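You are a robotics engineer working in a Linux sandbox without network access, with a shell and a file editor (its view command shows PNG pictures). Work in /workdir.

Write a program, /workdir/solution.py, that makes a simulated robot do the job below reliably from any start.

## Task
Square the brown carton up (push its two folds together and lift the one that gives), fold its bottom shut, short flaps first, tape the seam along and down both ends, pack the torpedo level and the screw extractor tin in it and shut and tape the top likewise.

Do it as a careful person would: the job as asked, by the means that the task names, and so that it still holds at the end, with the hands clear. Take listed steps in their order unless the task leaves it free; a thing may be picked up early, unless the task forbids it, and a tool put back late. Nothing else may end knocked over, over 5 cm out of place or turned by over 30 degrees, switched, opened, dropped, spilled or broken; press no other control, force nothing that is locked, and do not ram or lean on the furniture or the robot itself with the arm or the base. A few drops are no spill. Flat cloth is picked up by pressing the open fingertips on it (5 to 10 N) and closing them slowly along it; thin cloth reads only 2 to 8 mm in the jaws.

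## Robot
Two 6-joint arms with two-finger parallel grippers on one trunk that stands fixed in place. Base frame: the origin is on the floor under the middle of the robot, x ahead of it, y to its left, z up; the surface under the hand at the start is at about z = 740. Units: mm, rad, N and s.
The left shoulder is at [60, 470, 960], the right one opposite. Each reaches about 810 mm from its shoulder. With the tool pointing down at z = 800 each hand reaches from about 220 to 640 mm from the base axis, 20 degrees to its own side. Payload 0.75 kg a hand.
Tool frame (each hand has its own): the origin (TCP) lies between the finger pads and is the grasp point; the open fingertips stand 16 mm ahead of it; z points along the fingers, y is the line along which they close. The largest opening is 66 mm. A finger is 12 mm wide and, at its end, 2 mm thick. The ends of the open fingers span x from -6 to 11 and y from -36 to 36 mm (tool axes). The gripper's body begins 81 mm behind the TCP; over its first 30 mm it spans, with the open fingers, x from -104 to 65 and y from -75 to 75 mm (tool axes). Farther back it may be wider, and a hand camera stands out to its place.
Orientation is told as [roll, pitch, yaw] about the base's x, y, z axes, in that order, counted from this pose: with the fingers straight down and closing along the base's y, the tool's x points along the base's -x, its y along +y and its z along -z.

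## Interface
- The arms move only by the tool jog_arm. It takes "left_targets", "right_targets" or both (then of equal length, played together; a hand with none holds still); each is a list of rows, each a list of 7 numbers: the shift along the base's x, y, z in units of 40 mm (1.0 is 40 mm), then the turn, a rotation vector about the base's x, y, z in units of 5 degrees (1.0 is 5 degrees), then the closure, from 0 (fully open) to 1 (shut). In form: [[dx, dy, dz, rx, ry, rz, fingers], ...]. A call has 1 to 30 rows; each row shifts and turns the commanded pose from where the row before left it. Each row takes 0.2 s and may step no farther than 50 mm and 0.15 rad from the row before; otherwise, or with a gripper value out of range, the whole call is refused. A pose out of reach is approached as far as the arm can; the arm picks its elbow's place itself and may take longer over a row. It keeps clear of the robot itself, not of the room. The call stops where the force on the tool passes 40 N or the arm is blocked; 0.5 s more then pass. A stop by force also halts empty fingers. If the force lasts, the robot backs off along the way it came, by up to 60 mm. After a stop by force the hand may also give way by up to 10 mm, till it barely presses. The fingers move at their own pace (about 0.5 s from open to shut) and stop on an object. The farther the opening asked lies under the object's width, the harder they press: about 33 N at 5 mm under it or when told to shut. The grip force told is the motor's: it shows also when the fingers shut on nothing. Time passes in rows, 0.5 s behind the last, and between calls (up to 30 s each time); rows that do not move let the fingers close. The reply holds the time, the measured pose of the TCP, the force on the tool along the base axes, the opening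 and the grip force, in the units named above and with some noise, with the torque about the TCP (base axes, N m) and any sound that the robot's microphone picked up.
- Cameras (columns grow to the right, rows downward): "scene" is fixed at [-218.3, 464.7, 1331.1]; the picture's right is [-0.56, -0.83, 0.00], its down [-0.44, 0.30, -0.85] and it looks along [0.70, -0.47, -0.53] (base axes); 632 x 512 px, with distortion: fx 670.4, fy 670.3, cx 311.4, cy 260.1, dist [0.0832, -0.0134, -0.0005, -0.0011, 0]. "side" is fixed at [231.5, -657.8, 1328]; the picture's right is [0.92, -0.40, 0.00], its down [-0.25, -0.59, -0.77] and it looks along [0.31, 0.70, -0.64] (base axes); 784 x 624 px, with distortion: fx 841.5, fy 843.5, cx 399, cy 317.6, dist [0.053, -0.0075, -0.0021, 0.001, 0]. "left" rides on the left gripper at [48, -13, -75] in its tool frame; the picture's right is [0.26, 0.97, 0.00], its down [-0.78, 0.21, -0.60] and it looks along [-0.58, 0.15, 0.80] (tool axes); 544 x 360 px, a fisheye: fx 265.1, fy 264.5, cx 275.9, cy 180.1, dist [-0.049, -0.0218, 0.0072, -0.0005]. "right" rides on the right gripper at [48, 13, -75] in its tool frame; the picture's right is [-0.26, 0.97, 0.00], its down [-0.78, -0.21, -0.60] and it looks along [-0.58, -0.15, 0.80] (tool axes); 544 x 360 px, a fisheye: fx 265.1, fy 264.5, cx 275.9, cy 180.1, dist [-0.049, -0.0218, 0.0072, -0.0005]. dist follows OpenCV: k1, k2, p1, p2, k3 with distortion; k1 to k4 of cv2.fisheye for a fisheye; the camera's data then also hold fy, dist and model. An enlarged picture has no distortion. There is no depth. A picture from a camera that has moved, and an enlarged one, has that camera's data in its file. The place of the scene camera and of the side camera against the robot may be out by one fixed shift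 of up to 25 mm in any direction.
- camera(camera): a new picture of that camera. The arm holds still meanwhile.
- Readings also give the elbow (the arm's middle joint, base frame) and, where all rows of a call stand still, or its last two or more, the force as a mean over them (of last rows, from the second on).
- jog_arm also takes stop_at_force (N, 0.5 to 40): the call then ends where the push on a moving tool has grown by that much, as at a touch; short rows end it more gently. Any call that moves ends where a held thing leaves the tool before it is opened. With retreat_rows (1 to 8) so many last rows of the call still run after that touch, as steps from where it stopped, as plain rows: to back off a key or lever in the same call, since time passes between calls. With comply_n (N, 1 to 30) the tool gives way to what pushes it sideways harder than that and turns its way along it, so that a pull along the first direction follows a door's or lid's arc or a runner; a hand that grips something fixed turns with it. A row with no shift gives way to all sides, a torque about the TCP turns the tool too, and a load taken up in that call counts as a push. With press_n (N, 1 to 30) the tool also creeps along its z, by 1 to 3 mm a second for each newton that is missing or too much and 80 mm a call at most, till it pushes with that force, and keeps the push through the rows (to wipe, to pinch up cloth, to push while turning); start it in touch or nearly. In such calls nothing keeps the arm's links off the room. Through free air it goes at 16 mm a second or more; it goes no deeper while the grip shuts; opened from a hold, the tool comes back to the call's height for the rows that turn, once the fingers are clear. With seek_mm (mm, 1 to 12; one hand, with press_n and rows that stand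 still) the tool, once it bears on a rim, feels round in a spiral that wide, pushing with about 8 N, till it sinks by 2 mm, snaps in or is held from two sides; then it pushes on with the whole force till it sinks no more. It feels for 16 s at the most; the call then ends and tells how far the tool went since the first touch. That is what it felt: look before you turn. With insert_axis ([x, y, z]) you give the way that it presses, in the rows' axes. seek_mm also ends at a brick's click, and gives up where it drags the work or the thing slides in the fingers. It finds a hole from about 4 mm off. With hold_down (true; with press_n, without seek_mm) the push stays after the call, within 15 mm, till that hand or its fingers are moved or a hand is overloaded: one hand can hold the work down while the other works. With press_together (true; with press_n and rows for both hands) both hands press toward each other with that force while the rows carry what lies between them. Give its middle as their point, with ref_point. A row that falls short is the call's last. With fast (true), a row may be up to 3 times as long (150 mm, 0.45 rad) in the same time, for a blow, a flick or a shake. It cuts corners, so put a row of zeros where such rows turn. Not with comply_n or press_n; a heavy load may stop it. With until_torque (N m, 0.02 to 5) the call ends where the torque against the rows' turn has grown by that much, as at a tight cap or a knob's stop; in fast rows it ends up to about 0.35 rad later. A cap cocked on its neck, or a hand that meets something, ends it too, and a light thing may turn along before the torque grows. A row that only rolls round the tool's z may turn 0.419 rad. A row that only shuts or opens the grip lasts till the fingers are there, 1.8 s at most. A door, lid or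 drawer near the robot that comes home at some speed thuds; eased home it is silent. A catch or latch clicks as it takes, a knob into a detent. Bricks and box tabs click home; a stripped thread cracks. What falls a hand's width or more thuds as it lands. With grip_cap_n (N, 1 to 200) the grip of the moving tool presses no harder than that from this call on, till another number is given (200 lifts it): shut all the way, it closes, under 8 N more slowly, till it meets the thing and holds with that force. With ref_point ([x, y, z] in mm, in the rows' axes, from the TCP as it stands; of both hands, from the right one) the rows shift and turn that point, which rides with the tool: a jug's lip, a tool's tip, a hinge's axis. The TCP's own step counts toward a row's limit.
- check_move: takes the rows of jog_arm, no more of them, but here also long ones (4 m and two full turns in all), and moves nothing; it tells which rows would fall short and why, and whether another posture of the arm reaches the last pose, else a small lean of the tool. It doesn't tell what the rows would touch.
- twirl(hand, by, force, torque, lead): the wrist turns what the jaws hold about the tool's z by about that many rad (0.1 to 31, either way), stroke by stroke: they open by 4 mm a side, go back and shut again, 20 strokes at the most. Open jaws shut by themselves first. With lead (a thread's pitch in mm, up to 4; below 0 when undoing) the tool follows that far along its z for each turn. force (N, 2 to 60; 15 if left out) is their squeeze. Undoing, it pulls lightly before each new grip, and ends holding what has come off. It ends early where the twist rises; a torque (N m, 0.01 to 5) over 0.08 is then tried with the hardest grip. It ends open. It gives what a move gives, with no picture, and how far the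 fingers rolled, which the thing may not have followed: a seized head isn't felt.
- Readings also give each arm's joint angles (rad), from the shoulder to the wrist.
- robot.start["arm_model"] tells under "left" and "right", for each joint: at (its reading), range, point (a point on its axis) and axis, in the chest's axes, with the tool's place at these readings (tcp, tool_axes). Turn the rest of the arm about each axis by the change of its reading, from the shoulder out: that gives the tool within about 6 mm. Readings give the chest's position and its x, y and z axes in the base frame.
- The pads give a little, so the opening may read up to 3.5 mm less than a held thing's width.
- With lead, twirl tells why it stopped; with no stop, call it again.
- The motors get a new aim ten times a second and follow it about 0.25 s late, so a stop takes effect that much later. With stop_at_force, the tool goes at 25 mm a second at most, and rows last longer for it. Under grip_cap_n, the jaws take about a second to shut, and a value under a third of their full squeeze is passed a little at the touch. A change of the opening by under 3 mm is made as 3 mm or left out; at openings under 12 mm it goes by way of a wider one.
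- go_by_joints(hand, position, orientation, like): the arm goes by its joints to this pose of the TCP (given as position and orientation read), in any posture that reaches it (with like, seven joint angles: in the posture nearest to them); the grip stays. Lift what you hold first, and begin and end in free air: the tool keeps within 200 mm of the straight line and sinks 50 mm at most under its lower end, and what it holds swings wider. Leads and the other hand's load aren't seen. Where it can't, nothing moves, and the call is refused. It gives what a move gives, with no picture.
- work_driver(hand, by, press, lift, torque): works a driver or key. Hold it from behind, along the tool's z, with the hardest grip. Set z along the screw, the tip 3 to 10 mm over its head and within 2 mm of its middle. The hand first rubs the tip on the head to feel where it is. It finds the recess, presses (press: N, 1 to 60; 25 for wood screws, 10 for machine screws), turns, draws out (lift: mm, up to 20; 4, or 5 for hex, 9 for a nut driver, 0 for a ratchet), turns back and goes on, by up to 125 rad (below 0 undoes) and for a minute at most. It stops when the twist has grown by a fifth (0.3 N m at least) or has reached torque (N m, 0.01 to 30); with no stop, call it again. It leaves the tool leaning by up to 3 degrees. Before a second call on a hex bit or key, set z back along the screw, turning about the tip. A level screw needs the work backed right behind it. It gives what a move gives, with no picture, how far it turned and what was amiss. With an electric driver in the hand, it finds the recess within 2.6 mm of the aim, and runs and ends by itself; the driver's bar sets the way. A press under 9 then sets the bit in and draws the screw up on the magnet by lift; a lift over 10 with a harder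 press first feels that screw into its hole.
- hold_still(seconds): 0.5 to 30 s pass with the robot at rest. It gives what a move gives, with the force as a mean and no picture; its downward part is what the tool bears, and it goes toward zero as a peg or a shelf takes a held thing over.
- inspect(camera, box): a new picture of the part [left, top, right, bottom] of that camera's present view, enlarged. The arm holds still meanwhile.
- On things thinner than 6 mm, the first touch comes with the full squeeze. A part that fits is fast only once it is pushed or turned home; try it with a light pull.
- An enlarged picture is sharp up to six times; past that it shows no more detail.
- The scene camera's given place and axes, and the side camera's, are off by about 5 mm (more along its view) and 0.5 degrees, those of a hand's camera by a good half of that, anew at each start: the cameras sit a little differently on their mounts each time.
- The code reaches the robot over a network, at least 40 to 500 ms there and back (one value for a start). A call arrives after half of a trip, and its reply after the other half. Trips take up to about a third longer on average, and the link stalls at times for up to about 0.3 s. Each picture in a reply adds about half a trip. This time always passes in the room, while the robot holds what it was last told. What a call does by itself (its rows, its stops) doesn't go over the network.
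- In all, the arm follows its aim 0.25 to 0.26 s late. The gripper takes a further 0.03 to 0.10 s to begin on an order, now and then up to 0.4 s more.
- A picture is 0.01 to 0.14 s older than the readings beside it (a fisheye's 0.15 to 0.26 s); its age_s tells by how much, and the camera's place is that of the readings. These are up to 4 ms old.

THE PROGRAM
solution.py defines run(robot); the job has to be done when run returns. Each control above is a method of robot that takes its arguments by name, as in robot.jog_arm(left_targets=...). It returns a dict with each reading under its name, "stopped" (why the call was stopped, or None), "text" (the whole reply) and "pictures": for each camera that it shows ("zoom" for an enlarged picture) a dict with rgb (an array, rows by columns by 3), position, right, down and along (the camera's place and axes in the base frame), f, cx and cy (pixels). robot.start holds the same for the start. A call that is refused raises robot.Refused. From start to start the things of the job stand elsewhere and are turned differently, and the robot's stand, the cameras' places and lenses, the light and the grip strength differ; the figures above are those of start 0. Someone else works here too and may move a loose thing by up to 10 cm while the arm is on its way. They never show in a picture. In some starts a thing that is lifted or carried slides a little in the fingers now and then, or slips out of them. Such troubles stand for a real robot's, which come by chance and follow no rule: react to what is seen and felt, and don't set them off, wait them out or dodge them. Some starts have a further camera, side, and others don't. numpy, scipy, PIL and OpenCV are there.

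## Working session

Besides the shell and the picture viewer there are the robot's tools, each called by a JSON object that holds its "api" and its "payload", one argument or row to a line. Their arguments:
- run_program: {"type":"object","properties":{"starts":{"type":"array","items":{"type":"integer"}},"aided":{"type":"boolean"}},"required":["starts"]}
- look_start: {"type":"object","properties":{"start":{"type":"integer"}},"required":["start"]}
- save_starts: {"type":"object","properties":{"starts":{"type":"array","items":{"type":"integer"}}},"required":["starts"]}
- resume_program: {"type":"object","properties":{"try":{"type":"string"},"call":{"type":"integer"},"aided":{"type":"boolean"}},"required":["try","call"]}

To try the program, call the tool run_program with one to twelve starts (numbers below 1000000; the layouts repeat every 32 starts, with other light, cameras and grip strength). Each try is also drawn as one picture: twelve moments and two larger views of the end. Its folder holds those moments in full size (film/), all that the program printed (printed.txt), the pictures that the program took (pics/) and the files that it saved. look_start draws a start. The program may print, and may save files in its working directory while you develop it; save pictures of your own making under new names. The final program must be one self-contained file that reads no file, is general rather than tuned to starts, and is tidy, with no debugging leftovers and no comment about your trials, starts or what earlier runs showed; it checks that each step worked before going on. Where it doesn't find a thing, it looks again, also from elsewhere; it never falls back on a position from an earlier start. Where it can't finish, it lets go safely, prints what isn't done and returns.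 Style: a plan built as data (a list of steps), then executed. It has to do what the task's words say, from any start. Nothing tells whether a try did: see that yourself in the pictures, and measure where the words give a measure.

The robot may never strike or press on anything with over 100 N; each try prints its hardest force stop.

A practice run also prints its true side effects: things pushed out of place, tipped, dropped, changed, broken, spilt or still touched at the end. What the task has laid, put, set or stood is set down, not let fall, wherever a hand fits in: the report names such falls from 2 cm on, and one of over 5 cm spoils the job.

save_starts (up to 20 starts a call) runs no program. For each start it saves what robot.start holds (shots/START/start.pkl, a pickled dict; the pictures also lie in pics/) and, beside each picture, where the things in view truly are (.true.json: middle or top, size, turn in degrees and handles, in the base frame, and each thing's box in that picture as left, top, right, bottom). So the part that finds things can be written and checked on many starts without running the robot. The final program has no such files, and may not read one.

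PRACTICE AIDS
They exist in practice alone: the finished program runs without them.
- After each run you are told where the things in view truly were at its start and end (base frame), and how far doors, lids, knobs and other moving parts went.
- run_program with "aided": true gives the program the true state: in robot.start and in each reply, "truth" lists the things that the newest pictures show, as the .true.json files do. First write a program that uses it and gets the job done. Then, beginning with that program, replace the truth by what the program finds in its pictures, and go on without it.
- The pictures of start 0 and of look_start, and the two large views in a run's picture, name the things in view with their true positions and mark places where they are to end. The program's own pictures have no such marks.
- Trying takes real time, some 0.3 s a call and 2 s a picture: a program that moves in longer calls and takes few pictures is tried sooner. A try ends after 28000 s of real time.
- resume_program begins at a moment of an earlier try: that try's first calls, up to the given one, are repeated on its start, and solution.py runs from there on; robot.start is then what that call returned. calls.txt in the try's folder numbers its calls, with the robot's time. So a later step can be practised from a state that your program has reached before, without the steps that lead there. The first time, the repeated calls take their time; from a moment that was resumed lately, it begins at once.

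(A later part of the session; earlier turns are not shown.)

```bash
cd /workdir && cat src/d_carton.py
```

```text
# ---------------------------------------------------------------- squaring

SQUARING = at(400, -85, TABLE)
STANDING = at(400, -20, TABLE)
PACKING = at(385, -5, TABLE)
TAPING = {ON_FLAPS: at(385, -115, TABLE) @ rz(60), ON_BOTTOM: at(402, -115, TABLE) @ rz(60)}
PATCH = at(0, -95, 14) @ DOWN @ TIPS  # the right hand's fingertips on the flat carton


def look_from_above(job):
    job.look(lambda: {"right": at(-20, 0, 200 + WIDTH * cosd(job.skew) / 2) @ job.carton @ PATCH, "left": HOME["left"]})


def lies_ready(job):
    look_from_above(job)
    return close_to(job.carton, SQUARING, 20, 5) or job.skew < 75


def slide_flat(job):
    """Slide the flat carton, under the fingertips, to where both hands reach its folds."""
    hand, down = "right", {"right": np.array([0, 0, -5.0])}
    if lies_ready(job):
        return
    job.move({hand: at(z=25) @ job.carton @ PATCH})
    job.move({hand: [job.carton @ PATCH] * 3}, step=10, push=down)
    job.move({hand: [blend(job.carton, SQUARING, part) @ PATCH for part in (0.25, 0.5, 0.75, 1)]}, step=10, push=down)
    job.carton = SQUARING
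    job.move({hand: at(z=40) @ job.aim[hand]}, step=15)


def square(job):
    """Push the two folds together, lift the one that gives, and bend the walls past square so that they stay."""
    flat, opened = job.carton, 0 if job.skew > 80 else 90 - job.skew

    def stop(y, z):
        """The left hand's shut fingers at the left fold."""
        return flat @ at(0, y, z) @ rx(-45) @ DOWN @ TIPS

    def fold(angle):
        return flat @ at(-22, -110 - WIDTH * cosd(angle) - CARD * sind(angle) ** 2, CARD + WIDTH * sind(angle))

    def behind(angle, press, lean=0, tilt=25):
        """One finger of the right hand stands behind the right fold, the other hovers over the carton."""
        return (fold(angle) @ at(0, press * cosd(angle), -1 - 7 * min(1, angle / 30) - press * sind(angle) / 2)
                @ rx(lean * max(0, 1 - angle / 50)) @ ry(-tilt) @ rz(-45) @ DOWN @ at(-9.7, 33) @ TIPS)

    def on_top(angle):
        return fold(angle) @ at(46, 47, CARD) @ ry(3) @ rz(-45) @ DOWN @ at(-9.7, -33) @ TIPS

    def gives(lean):
        above = {"left": stop(131, 50), "right": at(z=50) @ behind(opened, -30, lean)}
        job.swing(above, grip={"left": 1, "right": 0})
        job.settle(above)
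        job.move({"left": stop(131, -2), "right": behind(opened, -30, lean)}, step=12, touch=True)
        job.move({"right": behind(opened, 16, lean)}, step=6, touch=True)
        angles = np.arange(opened, max(opened, 30) + 1, 5)
        job.move({"right": [behind(angle, 15, lean) for angle in angles]}, step=10, touch=True)
        if norm(carry(job.pose("left"), [0, 0, 16]) - carry(job.pose("right"), [9.7, -33, 16])) > 408:
            job.move({"right": [behind(angle, 8, lean) for angle in angles[::-1]] + [behind(opened, -30, lean)]}, step=10)
            return False
        job.move({"right": [behind(angle, 12, lean) for angle in np.linspace(angles[-1], 95, 14)[1:]]}, step=10, touch=True)
        return True

    require(any(gives(lean) for lean in (-3, -12, 5)), "the right fold does not give")
    job.skew = 0
    job.move({"right": [behind(96, 0, tilt=13)]}, step=6, push={"right": np.array([0, 0, -11.0])})
    job.move({"right": on_top(98)}, step=6, push={"right": np.array([0, 0, -11.0])})
    job.move({"left": [stop(150, 20), stop(230, 130), stop(280, 230)]}, step=15)
    job.move({"right": [on_top(angle) for angle in range(100, 136, 5)]}, step=10, push={"right": np.array([0, 0, -6.0])})
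    job.move({"right": [on_top(angle) for angle in range(130, 89, -5)] + [at(z=40) @ on_top(90)]}, step=12)


# ---------------------------------------------------------------- turning and short flaps


def fork(hand, frame, x, z, dip, depth, roll=0, width=66):
    """A hand at its end of the carton: the lower fingertip lies at x and z on the end wall, `depth` inside it."""
    side = SIDE[hand]
    return frame @ at(x, side * (123.5 - depth), z) @ ry(roll) @ rx(side * (dip - 90)) @ DOWN @ at(y=-side * width / 2) @ TIPS


def forks(*stop):
    return {hand: fork(hand, *stop) for hand in HANDS}


def pads(frame, dip, depth):
    """Both fingertips of each hand side by side on its end wall."""
    return {hand: frame @ at(0, SIDE[hand] * (123.5 - depth)) @ rx(SIDE[hand] * (dip - 90)) @ rz(90 * SIDE[hand]) @ DOWN @ at(-2) @ TIPS
            for hand in HANDS}


def through(*pairs):
    """The two hands' paths through these pairs of poses."""
    return {hand: [pair[hand] for pair in pairs] for hand in HANDS}


def squeeze(frame, force=14):
    return {hand: -SIDE[hand] * force * frame[:3, 1] for hand in HANDS}


def clamped(job):
    """Whether the hands squeeze and the carton holds them apart."""
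    aimed, apart = (norm(place(poses("left")) - place(poses("right"))) for poses in (job.aim.get, job.pose))
    return job.push["left"].any() and abs(apart - aimed) < 14


def clamp(job, frame, targets, force=14):
    job.move(targets, step=8, touch=True)
    job.press(squeeze(frame, force))
    require(clamped(job), "the carton is not between the hands")


def look_from_sides(job):
    job.look(lambda: forks(job.carton, 0, 215, 35, -90))


def look_from_ends(job):
    job.look(lambda: forks(job.rim(), 0, 80, 66, -25))


def is_square(job):
    look_from_sides(job)
    return abs(job.skew) < 20


def stand(job):
    """Clamp the lying carton by its end walls and stand it up, with its bottom flaps on top."""
    if job.height != LYING:
        return
    require(is_square(job), "the carton is not square")
    lying, upright = job.carton @ at(0, -WIDTH / 2 * sind(job.skew), 88), STANDING @ at(z=136) @ ry(90)
    high = [at(z=925 - frame[2, 3]) @ frame for frame in (lying, upright)]
    job.move(forks(lying, -30, 0, 0, -25))
    job.settle(forks(lying, -30, 0, 0, -25))
    clamp(job, lying, forks(lying, -30, 0, 0, 2))
    job.move(forks(high[0], -30, 0, 0, 2), step=15, push=squeeze(lying))
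    job.move(through(*[forks(blend(*high, part), -30, 0, 0, 2) for part in np.linspace(0, 1, 16)[1:]]), push=squeeze(STANDING))
    job.carton, job.height, job.skew, job.flaps = STANDING, ON_FLAPS, 0, UP
    job.move(forks(upright, -30, 0, 0, 2), step=10, push=squeeze(STANDING))
    job.move(through(*[forks(job.rim(), 0, -17, -10, 2, roll) for roll in range(90, -1, -15)]), push=squeeze(STANDING))


def stands(job):
    if not clamped(job):
        look_from_sides(job)
    return job.height == ON_FLAPS


def short_flaps(job):
    """Lever both short flaps in with the upper fingers and crease them, the right one most, so that they stay down."""
    if not clamped(job):
        look_from_sides(job)
        job.move(through(forks(job.rim(), 0, 20, 15, -50), forks(job.rim(), 0, -17, 0, -25)))
        job.settle(forks(job.rim(), 0, -17, 0, -25))
        clamp(job, job.carton, forks(job.rim(), 0, -17, 0, 2))
    rim = job.rim()

    def deep(depth):
        return {"left": fork("left", rim, 0, -55, 68, depth) @ rz(-20), "right": fork("right", rim, 0, -48, 78, depth, width=25) @ rz(20)}

    job.move(through(*[forks(rim, 0, -17, dip, 2) for dip in range(0, 67, 11)]), push=squeeze(rim))
    job.flaps = SHORT_DOWN
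    job.move(through(*[forks(rim, 0, -17, 66, -10)] * 3), step=8)
    job.move(deep(-7), step=8, touch=True)
    job.move(deep(3), step=5, touch=True)
    job.fingers("right", 25, touch=True)
    job.fingers("right", 66, touch=True)
    job.move(deep(-7), step=5, touch=True)
    job.move(through(forks(rim, 0, -14, 66, -8), forks(rim, 0, 30, 66, -14)), step=10)


def short_flaps_down(job):
    look_from_ends(job)
    return min(job.flaps[1], job.flaps[3]) > 40


def swivel(job, goal):
    """Clamp the end walls and slide the carton to the goal."""
    look_from_ends(job)
    start, end = job.rim(), goal @ at(z=job.height)
    job.move(through(forks(start, 0, 30, 66, -14), forks(start, 0, -14, 66, -12)), step=12)
    clamp(job, start, forks(start, 0, -14, 66, 2), 12)
    for parts in np.linspace(0, 1, 13)[1:].reshape(3, 4):
        frames = [blend(start, end, part) for part in parts]
        job.move(through(*[forks(frame, 0, -11, 66, 2) for frame in frames]), step=15, push=squeeze(frames[-1], 12))
        job.carton = frames[-1] @ at(z=-job.height)
    job.move(through(*[forks(end, 0, -14, 66, 2)] * 2), push=squeeze(end, 12))
    job.move(forks(end, 0, -14, 66, -10), step=6)
    job.move(forks(end, 0, 56, 75, -20), step=12)


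def stands_at(job, goal):
    look_from_ends(job)
    return close_to(job.carton, goal, 22, 8)


def turn_over(job):
    """Lift the carton by its end walls and set it down on its taped bottom."""
    if job.height == ON_BOTTOM:
        return
    job.move(forks(job.rim(), 0, 40, 66, -80))
    job.move(pads(job.carton @ at(z=170), 15, -70), rest=1)
    require(job.see_carton(job.views()), "the carton is not to be seen")
    start, end = job.carton @ at(z=120), PACKING @ at(z=69) @ ry(-180)
    job.move(pads(start, 8, -20), step=15)
    job.settle(pads(start, 8, -20))
    clamp(job, start, pads(start, 8, 0))
    job.move(pads(at(z=52) @ start, 3, 0), step=12, push=squeeze(start))
    frames = [blend(job.carton, PACKING, part) @ at(z=172 - 45 * max(0, 2 * part - 1) ** 2) @ ry(-180 * part) for part in np.linspace(0, 1, 31)]
    job.move(through(*[pads(frame, 0, 0) for frame in frames[1:]]), push=squeeze(PACKING))
    job.carton, job.height, job.flaps = PACKING, ON_BOTTOM, UP
    job.move(through(pads(at(z=25) @ end, -8, 0), pads(at(z=-3) @ end, -12, 0)), step=8, push=squeeze(PACKING))
    job.move(through(pads(end, -12, -10), pads(end, -12, -15)), step=6)
    job.move(through(pads(at(z=30) @ end, -25, -40), pads(at(z=145) @ end, -35, -80)))


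def stands_open(job):
    look_from_sides(job)
    return job.height == ON_BOTTOM and np.abs(job.flaps).max() < 20


# ---------------------------------------------------------------- packing


def over_floor(job, side, y, z, cant=0, tilt=0):
    """The left hand in or over the carton: its body only just fits between the long flaps, so the fingers cant aside."""
    return job.carton @ at(0, y, z + 96) @ ry(-side * cant) @ at(z=-96) @ rx(-tilt) @ rz(-90) @ DOWN


def pack(job, thing, side):
    """Set a thing on the carton's floor, along the near (-1) or the far (1) wall."""
    hand = "left"
    if packed(job, thing, side):
        return
    job.move({hand: over_floor(job, side, 200, 240, 0, 6)})
    take_from_above(job, thing)
    width = job.width(hand)
    job.move({hand: at(z=210) @ job.aim[hand]}, step=20)
    job.swing({hand: over_floor(job, side, 12, 238, 0, 6)})
    job.move({hand: over_floor(job, side, 12, 140, 8, 3)}, step=15)
    job.settle({hand: over_floor(job, side, 12, 140, 8, 3)})
    job.move({hand: [over_floor(job, side, 16, z, cant) for z, cant in ((80, 12), (50, 16), (27 + width / 7, 16))]}, step=10)
    release(job, hand, room=10)
    job.move({hand: [over_floor(job, side, 16, 80, 12), over_floor(job, side, 16, 140, 8, 3), over_floor(job, side, 16, 225, 0, 6)]}, step=15)


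def packed(job, thing, side):
    job.look(lambda: {"left": over_floor(job, side, 60, 240, 0, 6), "right": fork("right", job.carton, 0, 215, 35, -90)})
    view = job.view("left")
    floor = np.array(list(product(np.arange(-80, 81, CELL), np.arange(-116, 117, CELL), [20])))
    area = (view.sample(view.mask(thing.colour), view.pixels(carry(job.carton, floor)), 0.0) > 0).sum() * CELL ** 2
    return area > 0.25 * thing.mark[0] * thing.mark[1]
```

```bash
cd /workdir && cat src/e_tape.py src/f_plan.py src/z_dev.py mk.sh logs.sh
```

```text
# ---------------------------------------------------------------- long flaps


def reach_in(job, hand, x, y, z, dip=50, slew=0):
    """A hand that points in from its end of the carton, its fingers closing across the seam."""
    side = SIDE[hand]
    return job.rim() @ at(x, y, z) @ rz(slew) @ rx(side * (dip - 90)) @ rz(-90 * side) @ DOWN @ TIPS


def downward(force):
    return np.array([0.0, 0.0, -force])


def long_flaps(job):
    """The left hand holds its short flap down and backs the carton while the right one folds the near flap;
    then it folds the far flap and stays on both, a fingertip on each side of the seam."""
    def left(x, y, z, dip=50):
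        return reach_in(job, "left", x, y, z, dip)

    def near(angle, radius=62, y=45):
        x, z = -85 + radius * sind(angle) - 5 * cosd(angle), 4 + radius * cosd(angle) + 9 * sind(angle) ** 4
        return reach_in(job, "right", x, y, z + 4 * sind(angle) * cosd(angle), slew=-15)

    def far(angle, radius=58):
        return left(52 - radius * sind(angle) + 3 * cosd(angle), 62, 4 + radius * cosd(angle) + 4 * sind(angle))

    job.look(lambda: {"left": left(40, 190, 110), "right": at(z=70) @ near(-25, 62, -150)})
    if job.flaps[2] > 30:
        job.move({"left": left(0, 70, 100)})
        job.move({"left": left(0, 62, 13)}, step=8, touch=True)
        job.press({"left": downward(13)})
        job.flaps = SHUT
        return
    ready = {"left": left(72, 170, 80, 35), "right": at(z=70) @ near(-25)}
    job.move(ready, grip={"left": 0, "right": 1})
    job.settle(ready)
    job.move({"left": [left(72, 125, 45, 35), left(72, 92, 12, 35), left(58, 88, -6, 35)]}, step=10, touch=True)
    job.move({"right": [near(-25), near(0), near(15), near(30), near(45), near(60, 60, 32), near(75, 55, 18), near(90, 45, 5)]}, step=10, touch=True)
    job.press({"right": downward(11)})
    job.flaps = (50, 90, 0, 74)
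    job.move({"left": [left(66, 75, 15, 40), *(far(angle) for angle in (-12, 0, 15, 30, 45, 60)), far(75, 55), left(0, 62, 13)]}, step=10, touch=True)
    job.press({"left": downward(14)})
    job.flaps = SHUT
    job.move({"right": [at(z=40) @ near(90, 45, 5), at(z=100) @ near(90, 45, -140)]}, step=15, grip={"right": 0}, rest=1)


def long_flaps_down(job):
    return job.see_carton(job.views()) and min(job.flaps) > 70 and carry(job.pose("left"), [0, 0, 16])[2] < job.rim()[2, 3] + 25


# ---------------------------------------------------------------- tape

UPRIGHT = np.array([[0, 0, -1, 0], [0, -1, 0, 0], [-1, 0, 0, 0], [0, 0, 0, 1.0]])  # the gun on the seam, in the carton's axes


def on_handle(tilt):
    """The right hand in the gun's frame, reaching along the handle toward the roller."""
    return HANDLE @ ry(-tilt) @ rz(180) @ DOWN


def for_taping(thing, pose):
    grip = at(z=29) @ on_handle(36)
    return Grasp(at(z=75) @ grip, at(z=30) @ grip, grip, grip) if close_to(pose, GUN_STAND, 35, 10) else None


def fetch_gun(job):
    if for_taping(GUN, job.things[GUN.name].pose) is None:
        shift_gun(job, GUN_STAND)
    take(job, GUN, for_taping)
    job.move({"right": at(z=75) @ job.aim["right"]}, step=12)


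def holds_gun(job):
    return job.holds("right")


def gun_in_hand(job):
    """The right hand's pose in the gun's frame, as the left camera sees it: the gun sags and slides in the fingers."""
    view, hand = job.view("left"), job.pose("right")

    def held(values):
        return at(*values[:3]) @ on_handle(values[3])

    found = max((fit([view], lambda values: carry(hand @ inv(held(values)), TAPE_SHAPE), [0, 0, 0, tilt], [8, 2, 6, 6], ORANGE)
                 for tilt in (50, 43, 36)), key=merit)
    return held(found.values) if found.share > 0.5 else on_handle(50)


def tape(job):
    """Stick the tape's end on the right end wall, roll it up, along the seam and down the left end wall, and cut it."""
    hand, top, held = "right", job.rim() @ at(z=6), on_handle(50)

    def gun(y, z, lean):
        return top @ at(0, y, z) @ rx(-lean) @ UPRIGHT @ held

    def roll(stops, along=0, up=0, step=8):
        job.move({hand: [gun(*stop) for stop in stops]}, step=step, touch=True, push={hand: top[:3, :3] @ [0, along, up]})

    def aside(x, y, z):
        return top @ at(x, y, z) @ ry(50) @ rz(180) @ DOWN @ TIPS

    job.travel(hand, gun(-165, 45, 5), high=True)
    require(job.holds(hand), "the tape gun slipped out of the fingers")
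    held = gun_in_hand(job)
    job.point[hand] = place(inv(held))
    job.move({hand: [gun(-165, 10, 0), gun(-160, -62, -5)]}, step=15)
    job.move({hand: gun(-150, -62, -5)}, step=8)
    job.settle({hand: gun(-150, -62, -5)}, within=1.5)
    job.heard.clear()
    roll([(-135, -62, -5)] * 3, 10, step=5)
    roll([(-135, -10, -5)], 10, 2)
    roll([(-134, 4, -5), (-130, 13, -5), (-122, 14, -5)], 6, step=5)
    roll([(-110, 12, -5), (-90, 12, -5), (0, 12, -10)], 3, -12)
    job.move({"left": [at(z=30) @ job.aim["left"], at(*top[:3, :3] @ [20, 60, 60]) @ job.aim["left"]]})
    job.swing({"left": aside(90, 50, 50)})
    job.move({"left": [aside(66, 40, 15), aside(62, 40, 0)]}, step=10, touch=True)
    job.press({"left": downward(11)})
    roll([(60, 12, 0), (100, 12, 30), (115, 12, 57)], 3, -11)
    roll([(132, 12, 57), (142, 8, 57)], 2, -6, step=5)
    roll([(143, -4, 57), (140, -18, 57)], 0, -3, step=5)
    roll([(135, -18, 59)] * 3, -10, -2, step=5)
    roll([(135, -62, 59)], -10, -3)
    roll([(135, -62, 45), (137, -62, 33)], -6)
    roll([(165, -60, 35), (170, 40, 30)], step=15)
    job.point[hand] = np.zeros(3)
    job.move({"left": at(z=60) @ job.aim["left"]}, step=15)
    job.swing({"left": HOME["left"]})


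def tape_cut(job):
    return job.heard["rip"] > 0 and job.heard["snap"] > 0


def lay_gun_down(job):
    put_back(job, "right")


def taped(job):
    """Whether tape shows all along the seam and down both end walls."""
    job.travel("right", reach_in(job, "right", -50, -150, 90, 75))
    job.swing({"left": reach_in(job, "left", 0, 150, 90, 75)})
    job.move({"left": reach_in(job, "left", 0, 150, 20, 75), "right": reach_in(job, "right", -50, -150, 20, 75)}, rest=1)
    views = job.views()
    job.move({"left": reach_in(job, "left", 0, 150, 90, 75), "right": reach_in(job, "right", -50, -150, 90, 75)})
    return job.see_carton(views) or True


# ---------------------------------------------------------------- the plan


def let_go(job):
    """Set down what the hands hold and bring them clear, whatever stops them on the way."""
    job.point = {hand: np.zeros(3) for hand in HANDS}
    for hand in HANDS:
        if job.load[hand] and not job.holds(hand):
            name = job.load[hand].thing.name
            pose, form = job.things[name]
            job.things[name] = Sighting(at(*(place(job.pose(hand)) - place(job.load[hand].taken_at))[:2]) @ pose, form)
            job.load[hand] = None
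    with suppress(Trouble):
        job.move({hand: at(z=15) @ job.pose(hand) @ at(z=-30) for hand in HANDS}, step=10,
                 grip={hand: 0 for hand in HANDS if not job.load[hand]})
    for hand in HANDS:
        with suppress(Trouble):
            job.rise(hand, 1020)
    for hand in HANDS:
        with suppress(Trouble):
            put_back(job, hand)
        with suppress(Trouble):
            job.travel(hand, HOME[hand])


def hands_clear(job):
    return not any(job.load.values()) and all(job.pose(hand)[2, 3] > 1000 for hand in HANDS)


# do(job, *arguments) acts and worked(job, *arguments) checks; after a failure the job goes on `back` steps earlier.
Step = namedtuple("Step", "what do worked arguments back", defaults=((), 0))


def shut_and_tape(end, height):
    return [
        Step(f"fold the {end}'s short flaps", short_flaps, short_flaps_down),
        Step(f"turn the carton to tape its {end}", swivel, stands_at, (TAPING[height],)),
        Step(f"fold the {end}'s long flaps", long_flaps, long_flaps_down),
        Step(f"take the tape gun for the {end}", fetch_gun, holds_gun, back=1),
        Step(f"tape the {end}", tape, tape_cut, back=2),
        Step(f"lay the tape gun down and check the {end}'s tape", lay_gun_down, taped, back=3),
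    ]


PLAN = [
    Step("find the things", survey, all_found),
    Step("slide the tape gun to its stand", shift_gun, gun_lies, (GUN_STAND,)),
    Step("put the tin aside", park, parked, (TIN,)),
    Step("put the level aside", park, parked, (LEVEL,)),
    Step("slide the flat carton into reach", slide_flat, lies_ready),
    Step("square the carton up", square, is_square, back=1),
    Step("stand the carton bottom up", stand, stands),
    *shut_and_tape("bottom", ON_FLAPS),
    Step("turn the carton back", swivel, stands_at, (PACKING,)),
    Step("turn the carton over", turn_over, stands_open),
    Step("pack the tin", pack, packed, (TIN, -1)),
    Step("pack the level", pack, packed, (LEVEL, 1)),
    *shut_and_tape("top", ON_BOTTOM),
    Step("put the tape gun back in its place", shift_gun, gun_lies, (None,)),
    Step("bring the hands clear", let_go, hands_clear),
]
TRIES = 4  # for each step


def execute(job, index=0):
    failures = Counter()
    while index < len(PLAN):
        step = PLAN[index]
        try:
            step.do(job, *step.arguments)
            require(step.worked(job, *step.arguments), "the check shows that it has not worked")
            index += 1
        except Trouble as trouble:
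            print(f"Trouble in the step '{step.what}': {trouble}")
            let_go(job)
            failures[index] += 1
            if failures[index] == TRIES:
                print("Not done:", "; ".join(step.what for step in PLAN[index:]))
                return
            index -= step.back
    print("The carton is packed and taped shut.")


def run(robot):
    execute(Job(robot))


# ================= dev only
import builtins, time, pickle, base64, sys, traceback
from scipy.optimize import least_squares
np.set_printoptions(precision=2, suppress=True, linewidth=200)
def print(*a,**k):
    with open('log.txt','a') as f: builtins.print(*a,**k,file=f)
def I(v): return '('+' '.join('%d'%round(x) for x in v)+')'
STEPFUNS={f.__name__ for s in PLAN for f in (s.do,s.worked)}|{'take','bring','put_back','release','clamp','gun_in_hand'}
def where():
    f=sys._getframe(2); o=[]
    while f:
        if f.f_code.co_name in STEPFUNS: o.append('%s:%d'%(f.f_code.co_name,f.f_lineno-f.f_code.co_firstlineno))
        f=f.f_back
    return '/'.join(o[::-1])
def flat_truth(T):
    L=[(n,q) for n,q in (('front bottom flap',(-93.5,0)),('front top flap',(93.5,0)),('back bottom flap',(-93.5,-169.9)),('back top flap',(93.5,-169.9)),('brown carton',(0,0)),('back wall',(0,-169.9)),('left wall',(0,35.1)),('right wall',(0,-205)),('left top flap',(89.8,35.1)),('left bottom flap',(-89.8,35.1)),('right top flap',(89.8,-205)),('right bottom flap',(-89.8,-205))) if n in T]
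    P=np.array([T[n]['centre'][:2] for n,q in L]); Q=np.array([q for n,q in L])
    return least_squares(lambda p:(Q@rz(p[2])[:2,:2].T+p[:2]-P).ravel(),[400,-100,0]).x
THINGS={T.name:T for T in (LEVEL,TIN,GUN)}
KEEP=('aim','lead','push','grip','point','errors','carton','height','skew','flaps','gun_place','mem','index','cams','heard')
class Proxy:
    def __init__(s,r): s.r=r; s.start=r.start; s.Refused=r.Refused; s.calls=CALL
    def jog_arm(s,**k): s.calls+=1; return s.r.jog_arm(**k)
    def camera(s,**k): s.calls+=1; s.last=s.r.camera(**k); return s.last
class Dev(Job):
    def __init__(s,robot):
        super().__init__(Proxy(robot)); s.t0=time.time(); s.T={}; s.ALL={}; s.mem=np.eye(4); s.index=0; s.warn={}; s.cams=list(robot.start.get('pictures',[])); s.aided='truth' in robot.start; s.last=None; s.troubles=0
        if STATE: s.restore(pickle.loads(base64.b64decode(STATE)))
    def restore(s,d):
        s.__dict__.update(d); s.things={n:t and Sighting(t[0],THINGS[n].forms[t[1]]) for n,t in s.things.items()}; s.load={h:l and Load(THINGS[l[0]],l[1]) for h,l in s.load.items()}
    def state(s):
        d={k:v for k,v in s.__dict__.items() if k in KEEP}
        d['things']={n:t and (t.pose,[i for i,f in enumerate(THINGS[n].forms) if f is t.form][0]) for n,t in s.things.items()}; d['load']={h:l and (l.thing.name,l.taken_at) for h,l in s.load.items()}
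        return d
    def dump(s):
        with open('state.txt','a') as f: f.write('%d %s\n'%(s.robot.calls,base64.b64encode(pickle.dumps(s.state())).decode()))
    def rows(s,h,beats):
        Q=np.array([joints_for(h,p,s.joints(h)[4]) for p in [s.aim[h]]+[b[0] for b in beats]]); far=max(stretch(h,b[0]) for b in beats)-REACH
        if far>2: s.warn[h+' beyond']=round(far)
        q=min(Q,key=slack)
        if slack(q)<0.03: s.warn[h+' limit']=I(np.degrees(q))
        if np.abs(np.diff(Q,axis=0)).max()>0.5: s.warn[h+' jump']=I(np.degrees(Q[0]))+I(np.degrees(Q[-1]))
        return super().rows(h,beats)
    def move(s,paths,**kw):
        w=where()
        try: super().move(paths,**kw)
        finally:
            o='m %s #%d'%(w,s.robot.calls)
            for h,p in paths.items():
                d,r=between(p[-1] if isinstance(p,list) else p,s.pose(h))
                o+=' | %s%s e%s%s F%s w%.0f'%(h[0],I(place(s.pose(h))),I(d),I(np.degrees(r)) if norm(r)>0.05 else '',I(s.reply[h+'_force']),s.width(h))
            ex=[l for l in s.reply['text'].split('\n') if l and not l.startswith(('time_s','left_','right_','chest','left joints','right joints','stops so far'))]
            print(o+''.join(' TEXT '+l[:110] for l in ex)+(' WARN %s'%s.warn if s.warn else '')); s.warn={}
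        if s.aided and any(n in w for n in LOOK): s.outside()
    def truth(s,r): s.T={t['name'].replace('brown carton ','').replace('red ',''):t for t in r.get('truth',[])}; s.ALL.update(s.T)
    def outside(s,c='side'):
        r=s.robot.camera(camera=c if c in s.cams else 'scene'); s.truth(r); s.st()
    def view(s,h):
        v=super().view(h); s.truth(s.robot.last)
        with open('views.pkl','ab') as f: pickle.dump(dict(call=s.robot.calls,where=where(),hand=h,pic={k:x for k,x in s.robot.last['pictures'][h].items() if k!='rgb'},joints=v.joints,state=s.state(),T=s.T,poses={k:s.pose(k) for k in HANDS}),f)
        return v
    def true_carton(s):
        T=s.T
        if s.height==LYING:
            if s.skew>80 and 'back wall' in T: p=flat_truth(T); return s.mem@at(*p[:2],TABLE)@rz(p[2])
            if 'brown carton' in T: c=T['brown carton']; return s.mem@at(*c['centre'][:2],TABLE)@rz(c['yaw']+90)
        elif 'left wall' in T and 'right wall' in T:
            l=np.array(T['left wall']['centre']); r=np.array(T['right wall']['centre']); d=(l-r)*np.sign((l-r)@s.carton[:3,1])
            return s.mem@at(*((l+r)/2)[:2],TABLE)@rz(np.degrees(np.arctan2(-d[0],d[1])))
    def true_gun(s):
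        g=s.T.get('tape gun')
        if not g or not s.load['right']: return None
        c=carry(s.mem,g['centre']); d=carry(s.mem,g['handles'][0])-c; N=s.pose('right')@inv(on_handle(50))
        def pose(r): P=turn(r)@N; P[:3,3]=c-P[:3,:3]@[-141.5,50.5,0]; return P
        def res(r): P=pose(r); return [*(P[:3,:3]@[-93.9,-17.7,0]-d),np.degrees(np.arccos(P[2,2]))-g['tilt'],*(r*5)]
        return pose(least_squares(res,np.zeros(3)).x)
    def st(s):
        T=s.T
        if not T or s.carton is None: return
        P=s.true_carton(); w=T.get('left wall') or T.get('right wall'); c=T.get('brown carton')
        o='   true '+('%s %.0f'%(I(place(P)[:2]),heading(P)) if P is not None else '?')+(' z%d tilt %d'%(c['centre'][2],c['tilt']) if c else '')+' wall %s'%(w and round(w['now']))
        for e in ('bottom','top'): o+=' %s '%e+' '.join('%d'%round(T[f'{n} {e} flap']['now']) if f'{n} {e} flap' in T else '?' for n in ('left','right','front','back'))
        G=s.true_gun()
        if G is not None and G[2,3]>800:
            D=inv(s.pose('right')@inv(on_handle(50)))@G; Q=inv((s.carton if P is None else P)@at(z=s.height+6))@G
            o+=' | inhand %s%s roller %s lean %.0f side %.0f steer %.0f'%(I(place(D)),I(np.degrees(between(np.eye(4),D)[1])),I(place(Q)),np.degrees(np.arctan2(-Q[1,0],-Q[2,0])),np.degrees(np.arcsin(-Q[2,2])),np.degrees(np.arcsin(Q[1,2])))
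        print(o+' #%d'%s.robot.calls)
    def see_carton(s,views):
        FITS.clear(); ok=super().see_carton(views); f=max(FITS,key=merit)
        print('  see %s %s share %.2f %s n %d%s'%(where(),I(f.values),f.share,f.shares,f.count,' RUMMAGED %.2f'%FITS[0].share if len(FITS)>1 else '')); s.st(); return ok
FITS=[]; _fit=fit; _find=find; _refine=refine; _inhand=gun_in_hand; JOB=None
def fit(*a,**k):
    f=_fit(*a,**k); FITS.append(f)
    if len(f.values)>20: print('  cal %s share %.2f min %.2f'%(f.values[:3],f.share,f.shares.min()))
    return f
def versus(thing,got):
    t=JOB.T.get(thing.name)
    if got is None or t is None: return 'found %s in view %s'%(got is not None,t is not None)
    D=inv(JOB.mem@at(*t['centre'][:2],TABLE)@rz(t['yaw'])@(at(141.5,-50.5) if thing is GUN else at()))@got.pose
    return 'err %s %.1f tilt %s'%(I(place(D)[:2]),wrap(heading(D),180),t['tilt'])
def find(views,thing):
    if len(views)>2 and JOB.ALL: p=flat_truth(JOB.ALL); JOB.mem=JOB.carton@inv(at(*p[:2],TABLE)@rz(p[2])); JOB.T=JOB.ALL
    FITS.clear(); got=_find(views,thing)
    print('  find',thing.name[-5:],got and '%s %.0f w%d'%(I(place(got.pose)[:2]),heading(got.pose),got.form.width),['%.2f/%d'%(f.share,f.count) for f in FITS],versus(thing,got)); return got
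def refine(views,thing,rough):
    got,f=_refine(views,thing,rough)
    if sys._getframe(1).f_code.co_name=='take': print('  again',thing.name[-5:],I(f.values),'%.2f/%d'%(f.share,f.count),versus(thing,got))
    return got,f
def gun_in_hand(job):
    FITS.clear(); held=_inhand(job); f=max(FITS,key=merit); D=on_handle(50)@inv(held)
    print('  gun %s %.2f/%d -> inhand %s%s'%(I(f.values),f.share,f.count,I(place(D)),I(np.degrees(between(np.eye(4),D)[1])))); job.st(); return held
class Halt(BaseException): pass
def traced(i,step):
    def do(job,*a):
        job.index=i; job.dump()
        if i>=STOP: raise Halt
        print('STEP %d %s t=%.0f/%.0f'%(i,step.what,job.reply['time_s'],time.time()-job.t0)); return watch(step.do,job,a)
    def worked(job,*a):
        ok=watch(step.worked,job,a)
        if not ok: job.troubles+=1; print('CHECK FAILED')
        if job.aided and (not ok or i in PEEK): job.outside()
        if job.troubles>MAXTROUBLE: raise Halt
        return ok
    def watch(f,job,a):
        try: return f(job,*a)
        except Trouble as e:
            job.troubles+=1; print('TROUBLE',str(e)[:120]); job.outside()
            if job.troubles>MAXTROUBLE: raise Halt
            raise
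    return step._replace(do=do,worked=worked)
def run(robot):
    global JOB
    JOB=Dev(robot); PLAN[:]=[traced(i,s) for i,s in enumerate(PLAN)]
    try: execute(JOB,JOB.index)
    except Halt: print('HALT')
    except Exception: print('CRASH',traceback.format_exc()[-900:])
    print('END t=%.0f/%.0f troubles %d'%(JOB.reply['time_s'],time.time()-JOB.t0,JOB.troubles))
#!/bin/bash
# usage: [R=run_start S=step] [LOOK="'tape',"] [PEEK=3,4] [STOP=n] [MT=n] mk.sh [extra.py]   (S: resume where that step first begins; prints the call)
cd /workdir
python3 - "$@" <<'PY'
import glob,os,sys,pickle,base64
E=os.environ.get; S=''; CALL=0
if E('R'):
    d=sorted(glob.glob(f"runs/{E('R')}*"))[-1]
    L=[l.split() for l in open(d+'/state.txt')]; L=[l for l in L if pickle.loads(base64.b64decode(l[1]))['index']==int(E('S'))][int(E('K','0'))]
    S=L[1]; CALL=L[0]; print('resume',d,'call',CALL)
src=''.join(open(f).read() for f in sorted(glob.glob('src/[a-y]_*.py')))
open('final.py','w').write(src)
open('solution.py','w').write(src+open('src/z_dev.py').read()+f"CALL={CALL}\nSTATE='{S}'\nLOOK=[{E('LOOK','')}]\nPEEK=[{E('PEEK','')}]\nSTOP={E('STOP','99')}\nMAXTROUBLE={E('MT','3')}\n"+''.join(open(f).read() for f in sys.argv[1:]))
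PY
python3 tools/names.py; date
#!/bin/bash
# logs of all starts of the last call; G: grep, X: exclude, N: tail, W: width, K: run, Z: start
cd /workdir; date; K=${K:-$(ls runs | sort -V | tail -1 | cut -d_ -f1)}
for R in runs/${K}_start${Z:-*}; do echo "== $R"; cat $R/printed.txt $(find $R -name log.txt) | grep -vE "${X:-zzzz}" | grep -E "${G:-.}" | cut -c1-${W:-190} | tail -${N:-70}; done
```

```bash
cd /workdir && K=066 Z=0 G='short_flaps|TROUBLE' N=14 W=260 ./logs.sh; K=066 Z=23 G='square|TROUBLE|true' N=40 W=230 ./logs.sh | head -32; K=066 Z=19 G='find|again|CHECK|TROUBLE|STEP' N=40 ./logs.sh;  K=066 Z=26 G='find|again|CHECK|TROUBLE|STEP' N=60 ./logs.sh | head -20
```

```text
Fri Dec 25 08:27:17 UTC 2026
== runs/066_start0
m short_flaps:17 #122 | r(429 -144 899) e(9 -9 5) F(4 2 1) w24 TEXT stopped in row 3 (right hand): the held thing left the tool; the commanded pose is now the measured one
TROUBLE stopped in row 3 (right hand): the held thing left the tool; the commanded pose is now the measured one
m short_flaps:3 #129 | l(406 186 987) e(-5 1 -4) F(1 0 4) w66 | r(417 -235 990) e(-6 -5 -1) F(2 0 5) w66
  see short_flaps:3 (434 -26 5 2 0 91 0 72) share 0.70 [0.78 0.62] n 157
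m short_flaps:4 #132 | l(421 135 939) e(2 -2 0) F(-7 4 5) w66 | r(451 -189 938) e(1 1 -1) F(-8 -1 5) w66
m short_flaps:5 #133 | l(421 137 938) e(1 0 -1) F(-7 2 4) w66
m short_flaps:6/clamp:1 #134 | l(422 115 942) e(1 4 3) F(-11 12 5) w66 | r(449 -166 940) e(2 -3 1) F(-10 -9 5) w66
m short_flaps:6/clamp:2 #135 | l(423 114 941) e(2 4 2) F(-7 26 5) w66 | r(450 -166 940) e(3 -3 1) F(-7 -28 4) w66
m short_flaps:12 #136 | l(427 74 934) e(1 3 0) F(-12 26 -1) w66 | r(447 -126 932) e(4 -2 -2) F(-11 -24 -3) w66
m short_flaps:14 #137 | l(421 83 931) e(-3 0 -3) F(10 -11 1) w66 | r(444 -136 927) e(0 0 -7) F(11 9 -3) w66
m short_flaps:15 #138 | l(424 80 902) e(0 1 6) F(3 -1 6) w66 | r(445 -145 902) e(-1 3 9) F(-11 -9 0) w66
m short_flaps:16 #139 | l(427 71 901) e(2 2 5) F(-11 11 1) w66 | r(445 -137 901) e(0 1 8) F(-11 -9 0) w66
m short_flaps:17 #140 | r(452 -148 898) e(7 -10 5) F(3 1 2) w25 TEXT stopped in row 3 (right hand): the held thing left the tool; the commanded pose is now the measured one
TROUBLE stopped in row 3 (right hand): the held thing left the tool; the commanded pose is now the measured one
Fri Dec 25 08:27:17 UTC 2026
== runs/066_start23
m square:33 #91 | r(400 -376 769) e(-1 0 0) F(9 5 -7) w66
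m square:33 #92 | l(402 62 795) e(0 3 -6) F(10 -7 -8) w0 | r(405 -371 816) e(4 2 0) F(1 -2 -9) w66
m square:33 #93 | l(399 57 801) e(-3 -2 0) F(10 -7 -9) w0 | r(400 -373 816) e(-1 -1 0) F(9 4 -9) w66
m square:33 #94 | l(400 59 800) e(-2 0 -1) F(2 -1 -7) w0
m square:33 #95 | l(406 55 761) e(4 -3 12) F(-10 8 10) w0 | r(401 -373 769) e(0 -1 3) F(-9 -7 11) w65
m square:33 #96 | r(404 -337 769) e(3 -11 3) F(-7 -17 11) w66
m square:33 #97 | r(401 -328 837) e(0 -17 -6)(-3 1 0) F(-2 -18 -7) w66
m square:33 #98 | r(420 -308 903) e(19 -141 -23)(-5 0 -2) F(3 2 3) w66 TEXT stopped in row 13 (right hand): the force on the tool passed its limit at 40 N (the readings are from after th
TROUBLE stopped in row 13 (right hand): the force on the tool passed its limit at 40 N (the readings are from after the stop); t
   true (425 -46) 0 z779 tilt 18 wall 2 bottom 0 0 0 0 top 0 0 0 0 #99
Trouble in the step 'square the carton up': stopped in row 13 (right hand): the force on the tool passed its limit at 40 N (the readings are from after the stop); the commanded pose is now the measured one
   true (425 -46) -0 z742 tilt 0 wall 2 bottom 0 0 0 0 top 0 0 0 0 #107
   true (425 -46) -0 z742 tilt 0 wall 2 bottom 0 0 0 0 top 0 0 0 0 #110
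   true (403 -80) -0 z742 tilt 0 wall 2 bottom 0 0 0 0 top 0 0 0 0 #117
STEP 5 square the carton up t=201/239
m square:33 #118 | l(395 64 797) e(-6 3 -5) F(2 0 4) w0 | r(395 -376 824) e(-5 -3 5) F(10 5 -6) w66
m square:33 #119 | l(405 60 802) e(3 -1 0) F(-10 6 5) w0 | r(402 -373 822) e(2 0 3) F(-8 -2 4) w66
m square:33 #120 | l(402 62 800) e(0 0 -2) F(4 -4 -2) w0 | r(398 -373 819) e(-2 0 0) F(1 0 4) w66
m square:33 #121 | l(400 61 754) e(-2 0 4) F(-10 9 10) w0 | r(399 -373 770) e(-1 0 1) F(-6 -2 5) w66
m square:33 #122 | r(403 -340 768) e(3 -13 -1) F(-10 -20 13) w66
m square:33 #123 | r(404 -321 840) e(4 -12 -4) F(1 -12 -4) w66
m square:33 #124 | r(405 -163 927) e(5 1 1) F(-6 -11 1) w66
m square:35 #125 | r(411 -161 931) e(6 0 4) F(-11 -12 17) w66
m square:36 #126 | r(419 -159 937) e(9 -5 4) F(-14 -15 19) w64
m square:37 #127 | l(406 208 983) e(4 -3 2) F(0 -1 -8) w0
m square:38 #128 | r(417 -57 887) e(7 -2 2) F(-11 -18 14) w64
m square:39 #129 | r(415 -174 965) e(5 3 -9) F(0 1 -7) w66
m is_square:1 #130 | l(400 127 993) e(-2 0 2) F(-7 5 1) w66 | r(400 -290 996) e(-1 -1 5) F(13 0 -2) w66
  see is_square:1 (409 -93 -1 10 0 0 0 0) share 0.91 [0.96 0.87] n 226
   true (410 -92) -1 z742 tilt 0 wall 79 bottom 0 0 0 0 top 0 0 1 0 #132
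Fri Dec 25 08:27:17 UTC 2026
== runs/066_start19
STEP 0 find the things t=0/0
  find level (348 153) 37 w22 ['0.65/319', '0.36/177', '0.27/141'] err (0 -1) 0.2 tilt 0
  find r tin (526 146) 80 w52 ['0.73/432'] err (-1 1) 0.1 tilt 0
  find e gun (657 -604) -8 w22 ['0.77/809', '0.37/317'] err (0 0) 0.3 tilt 0
STEP 1 slide the tape gun to its stand t=34/63
  find e gun (210 -482) 173 w22 ['0.60/50', '0.96/25'] err (-460 59) 0.8 tilt 0
  find e gun (656 -601) -7 w22 ['0.96/23', '0.26/21'] err (-1 3) 0.7 tilt 0
  find e gun (658 -607) -8 w22 ['0.69/56', '1.00/28'] err (2 -3) -0.4 tilt 0
  again e gun (3 -2 -1) 0.73/44 err (4 -5) -1.0 tilt 0
  find e gun (199 -625) -167 w22 ['0.58/49', '1.00/26'] err (-460 66) -0.3 tilt 0
CHECK FAILED
STEP 1 slide the tape gun to its stand t=84/109
  find e gun (659 -587) 12 w22 ['0.96/22', '0.26/20'] err (-4 -2) -0.8 tilt 0
  find e gun (663 -589) 12 w22 ['0.67/54', '0.96/26'] err (0 -5) -1.3 tilt 0
  again e gun (3 -1 0) 0.75/45 err (3 -6) -1.6 tilt 0
  find e gun (196 -627) -167 w22 ['0.54/43', '1.00/24'] err (-460 63) 0.1 tilt 0
CHECK FAILED
STEP 1 slide the tape gun to its stand t=120/149
  find e gun (656 -586) 13 w22 ['0.92/22', '0.23/19'] err (-3 -2) -0.5 tilt 0
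  find e gun (659 -589) 12 w22 ['0.68/55', '1.00/26'] err (0 -5) -1.1 tilt 0
  again e gun (4 -2 0) 0.67/41 err (4 -7) -1.5 tilt 0
  find e gun (199 -627) -167 w22 ['0.56/48', '1.00/26'] err (-460 64) 0.0 tilt 0
CHECK FAILED
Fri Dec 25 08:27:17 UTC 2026
== runs/066_start26
STEP 0 find the things t=0/0
  find level (285 -7) -45 w22 ['0.73/381', '0.33/184', '0.28/148'] err (3 0) -0.7 tilt 0
  find r tin (536 33) 82 w52 ['0.76/476'] err (1 -1) 0.3 tilt 0
  find e gun None ['0.12/80', '0.46/352'] found False in view True
  find e gun None ['0.08/7', '0.12/8'] found False in view True
  find e gun None ['0.10/11', '0.06/8'] found False in view True
  find e gun (453 -676) 3 w22 ['0.88/92', '0.74/34'] err (-3 -1) -0.5 tilt 0
STEP 1 slide the tape gun to its stand t=52/77
  find e gun (453 -676) 3 w22 ['0.84/68', '1.00/26'] err (-2 -2) -0.2 tilt 0
  again e gun (3 -1 0) 0.85/50 err (0 -3) -0.5 tilt 0
  find e gun (661 -589) 12 w22 ['0.78/60', '0.96/25'] err (-2 -1) -0.6 tilt 0
STEP 2 put the tin aside t=71/101
  find r tin (535 33) 82 w52 ['0.78/60'] err (1 0) -0.2 tilt 0
  again r tin (1 0 0) 0.58/35 err (2 0) -0.4 tilt 0
  find r tin (466 91) 83 w52 ['0.72/52'] err (2 0) -0.1 tilt 0
  find r tin (466 91) 83 w52 ['1.00/40'] err (3 0) -0.2 tilt 0
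  again r tin (-1 -1 0) 0.97/39 err (2 -1) -0.2 tilt 0
  find r tin (541 334) -1 w52 ['1.00/42'] err (0 2) 0.1 tilt 0
```

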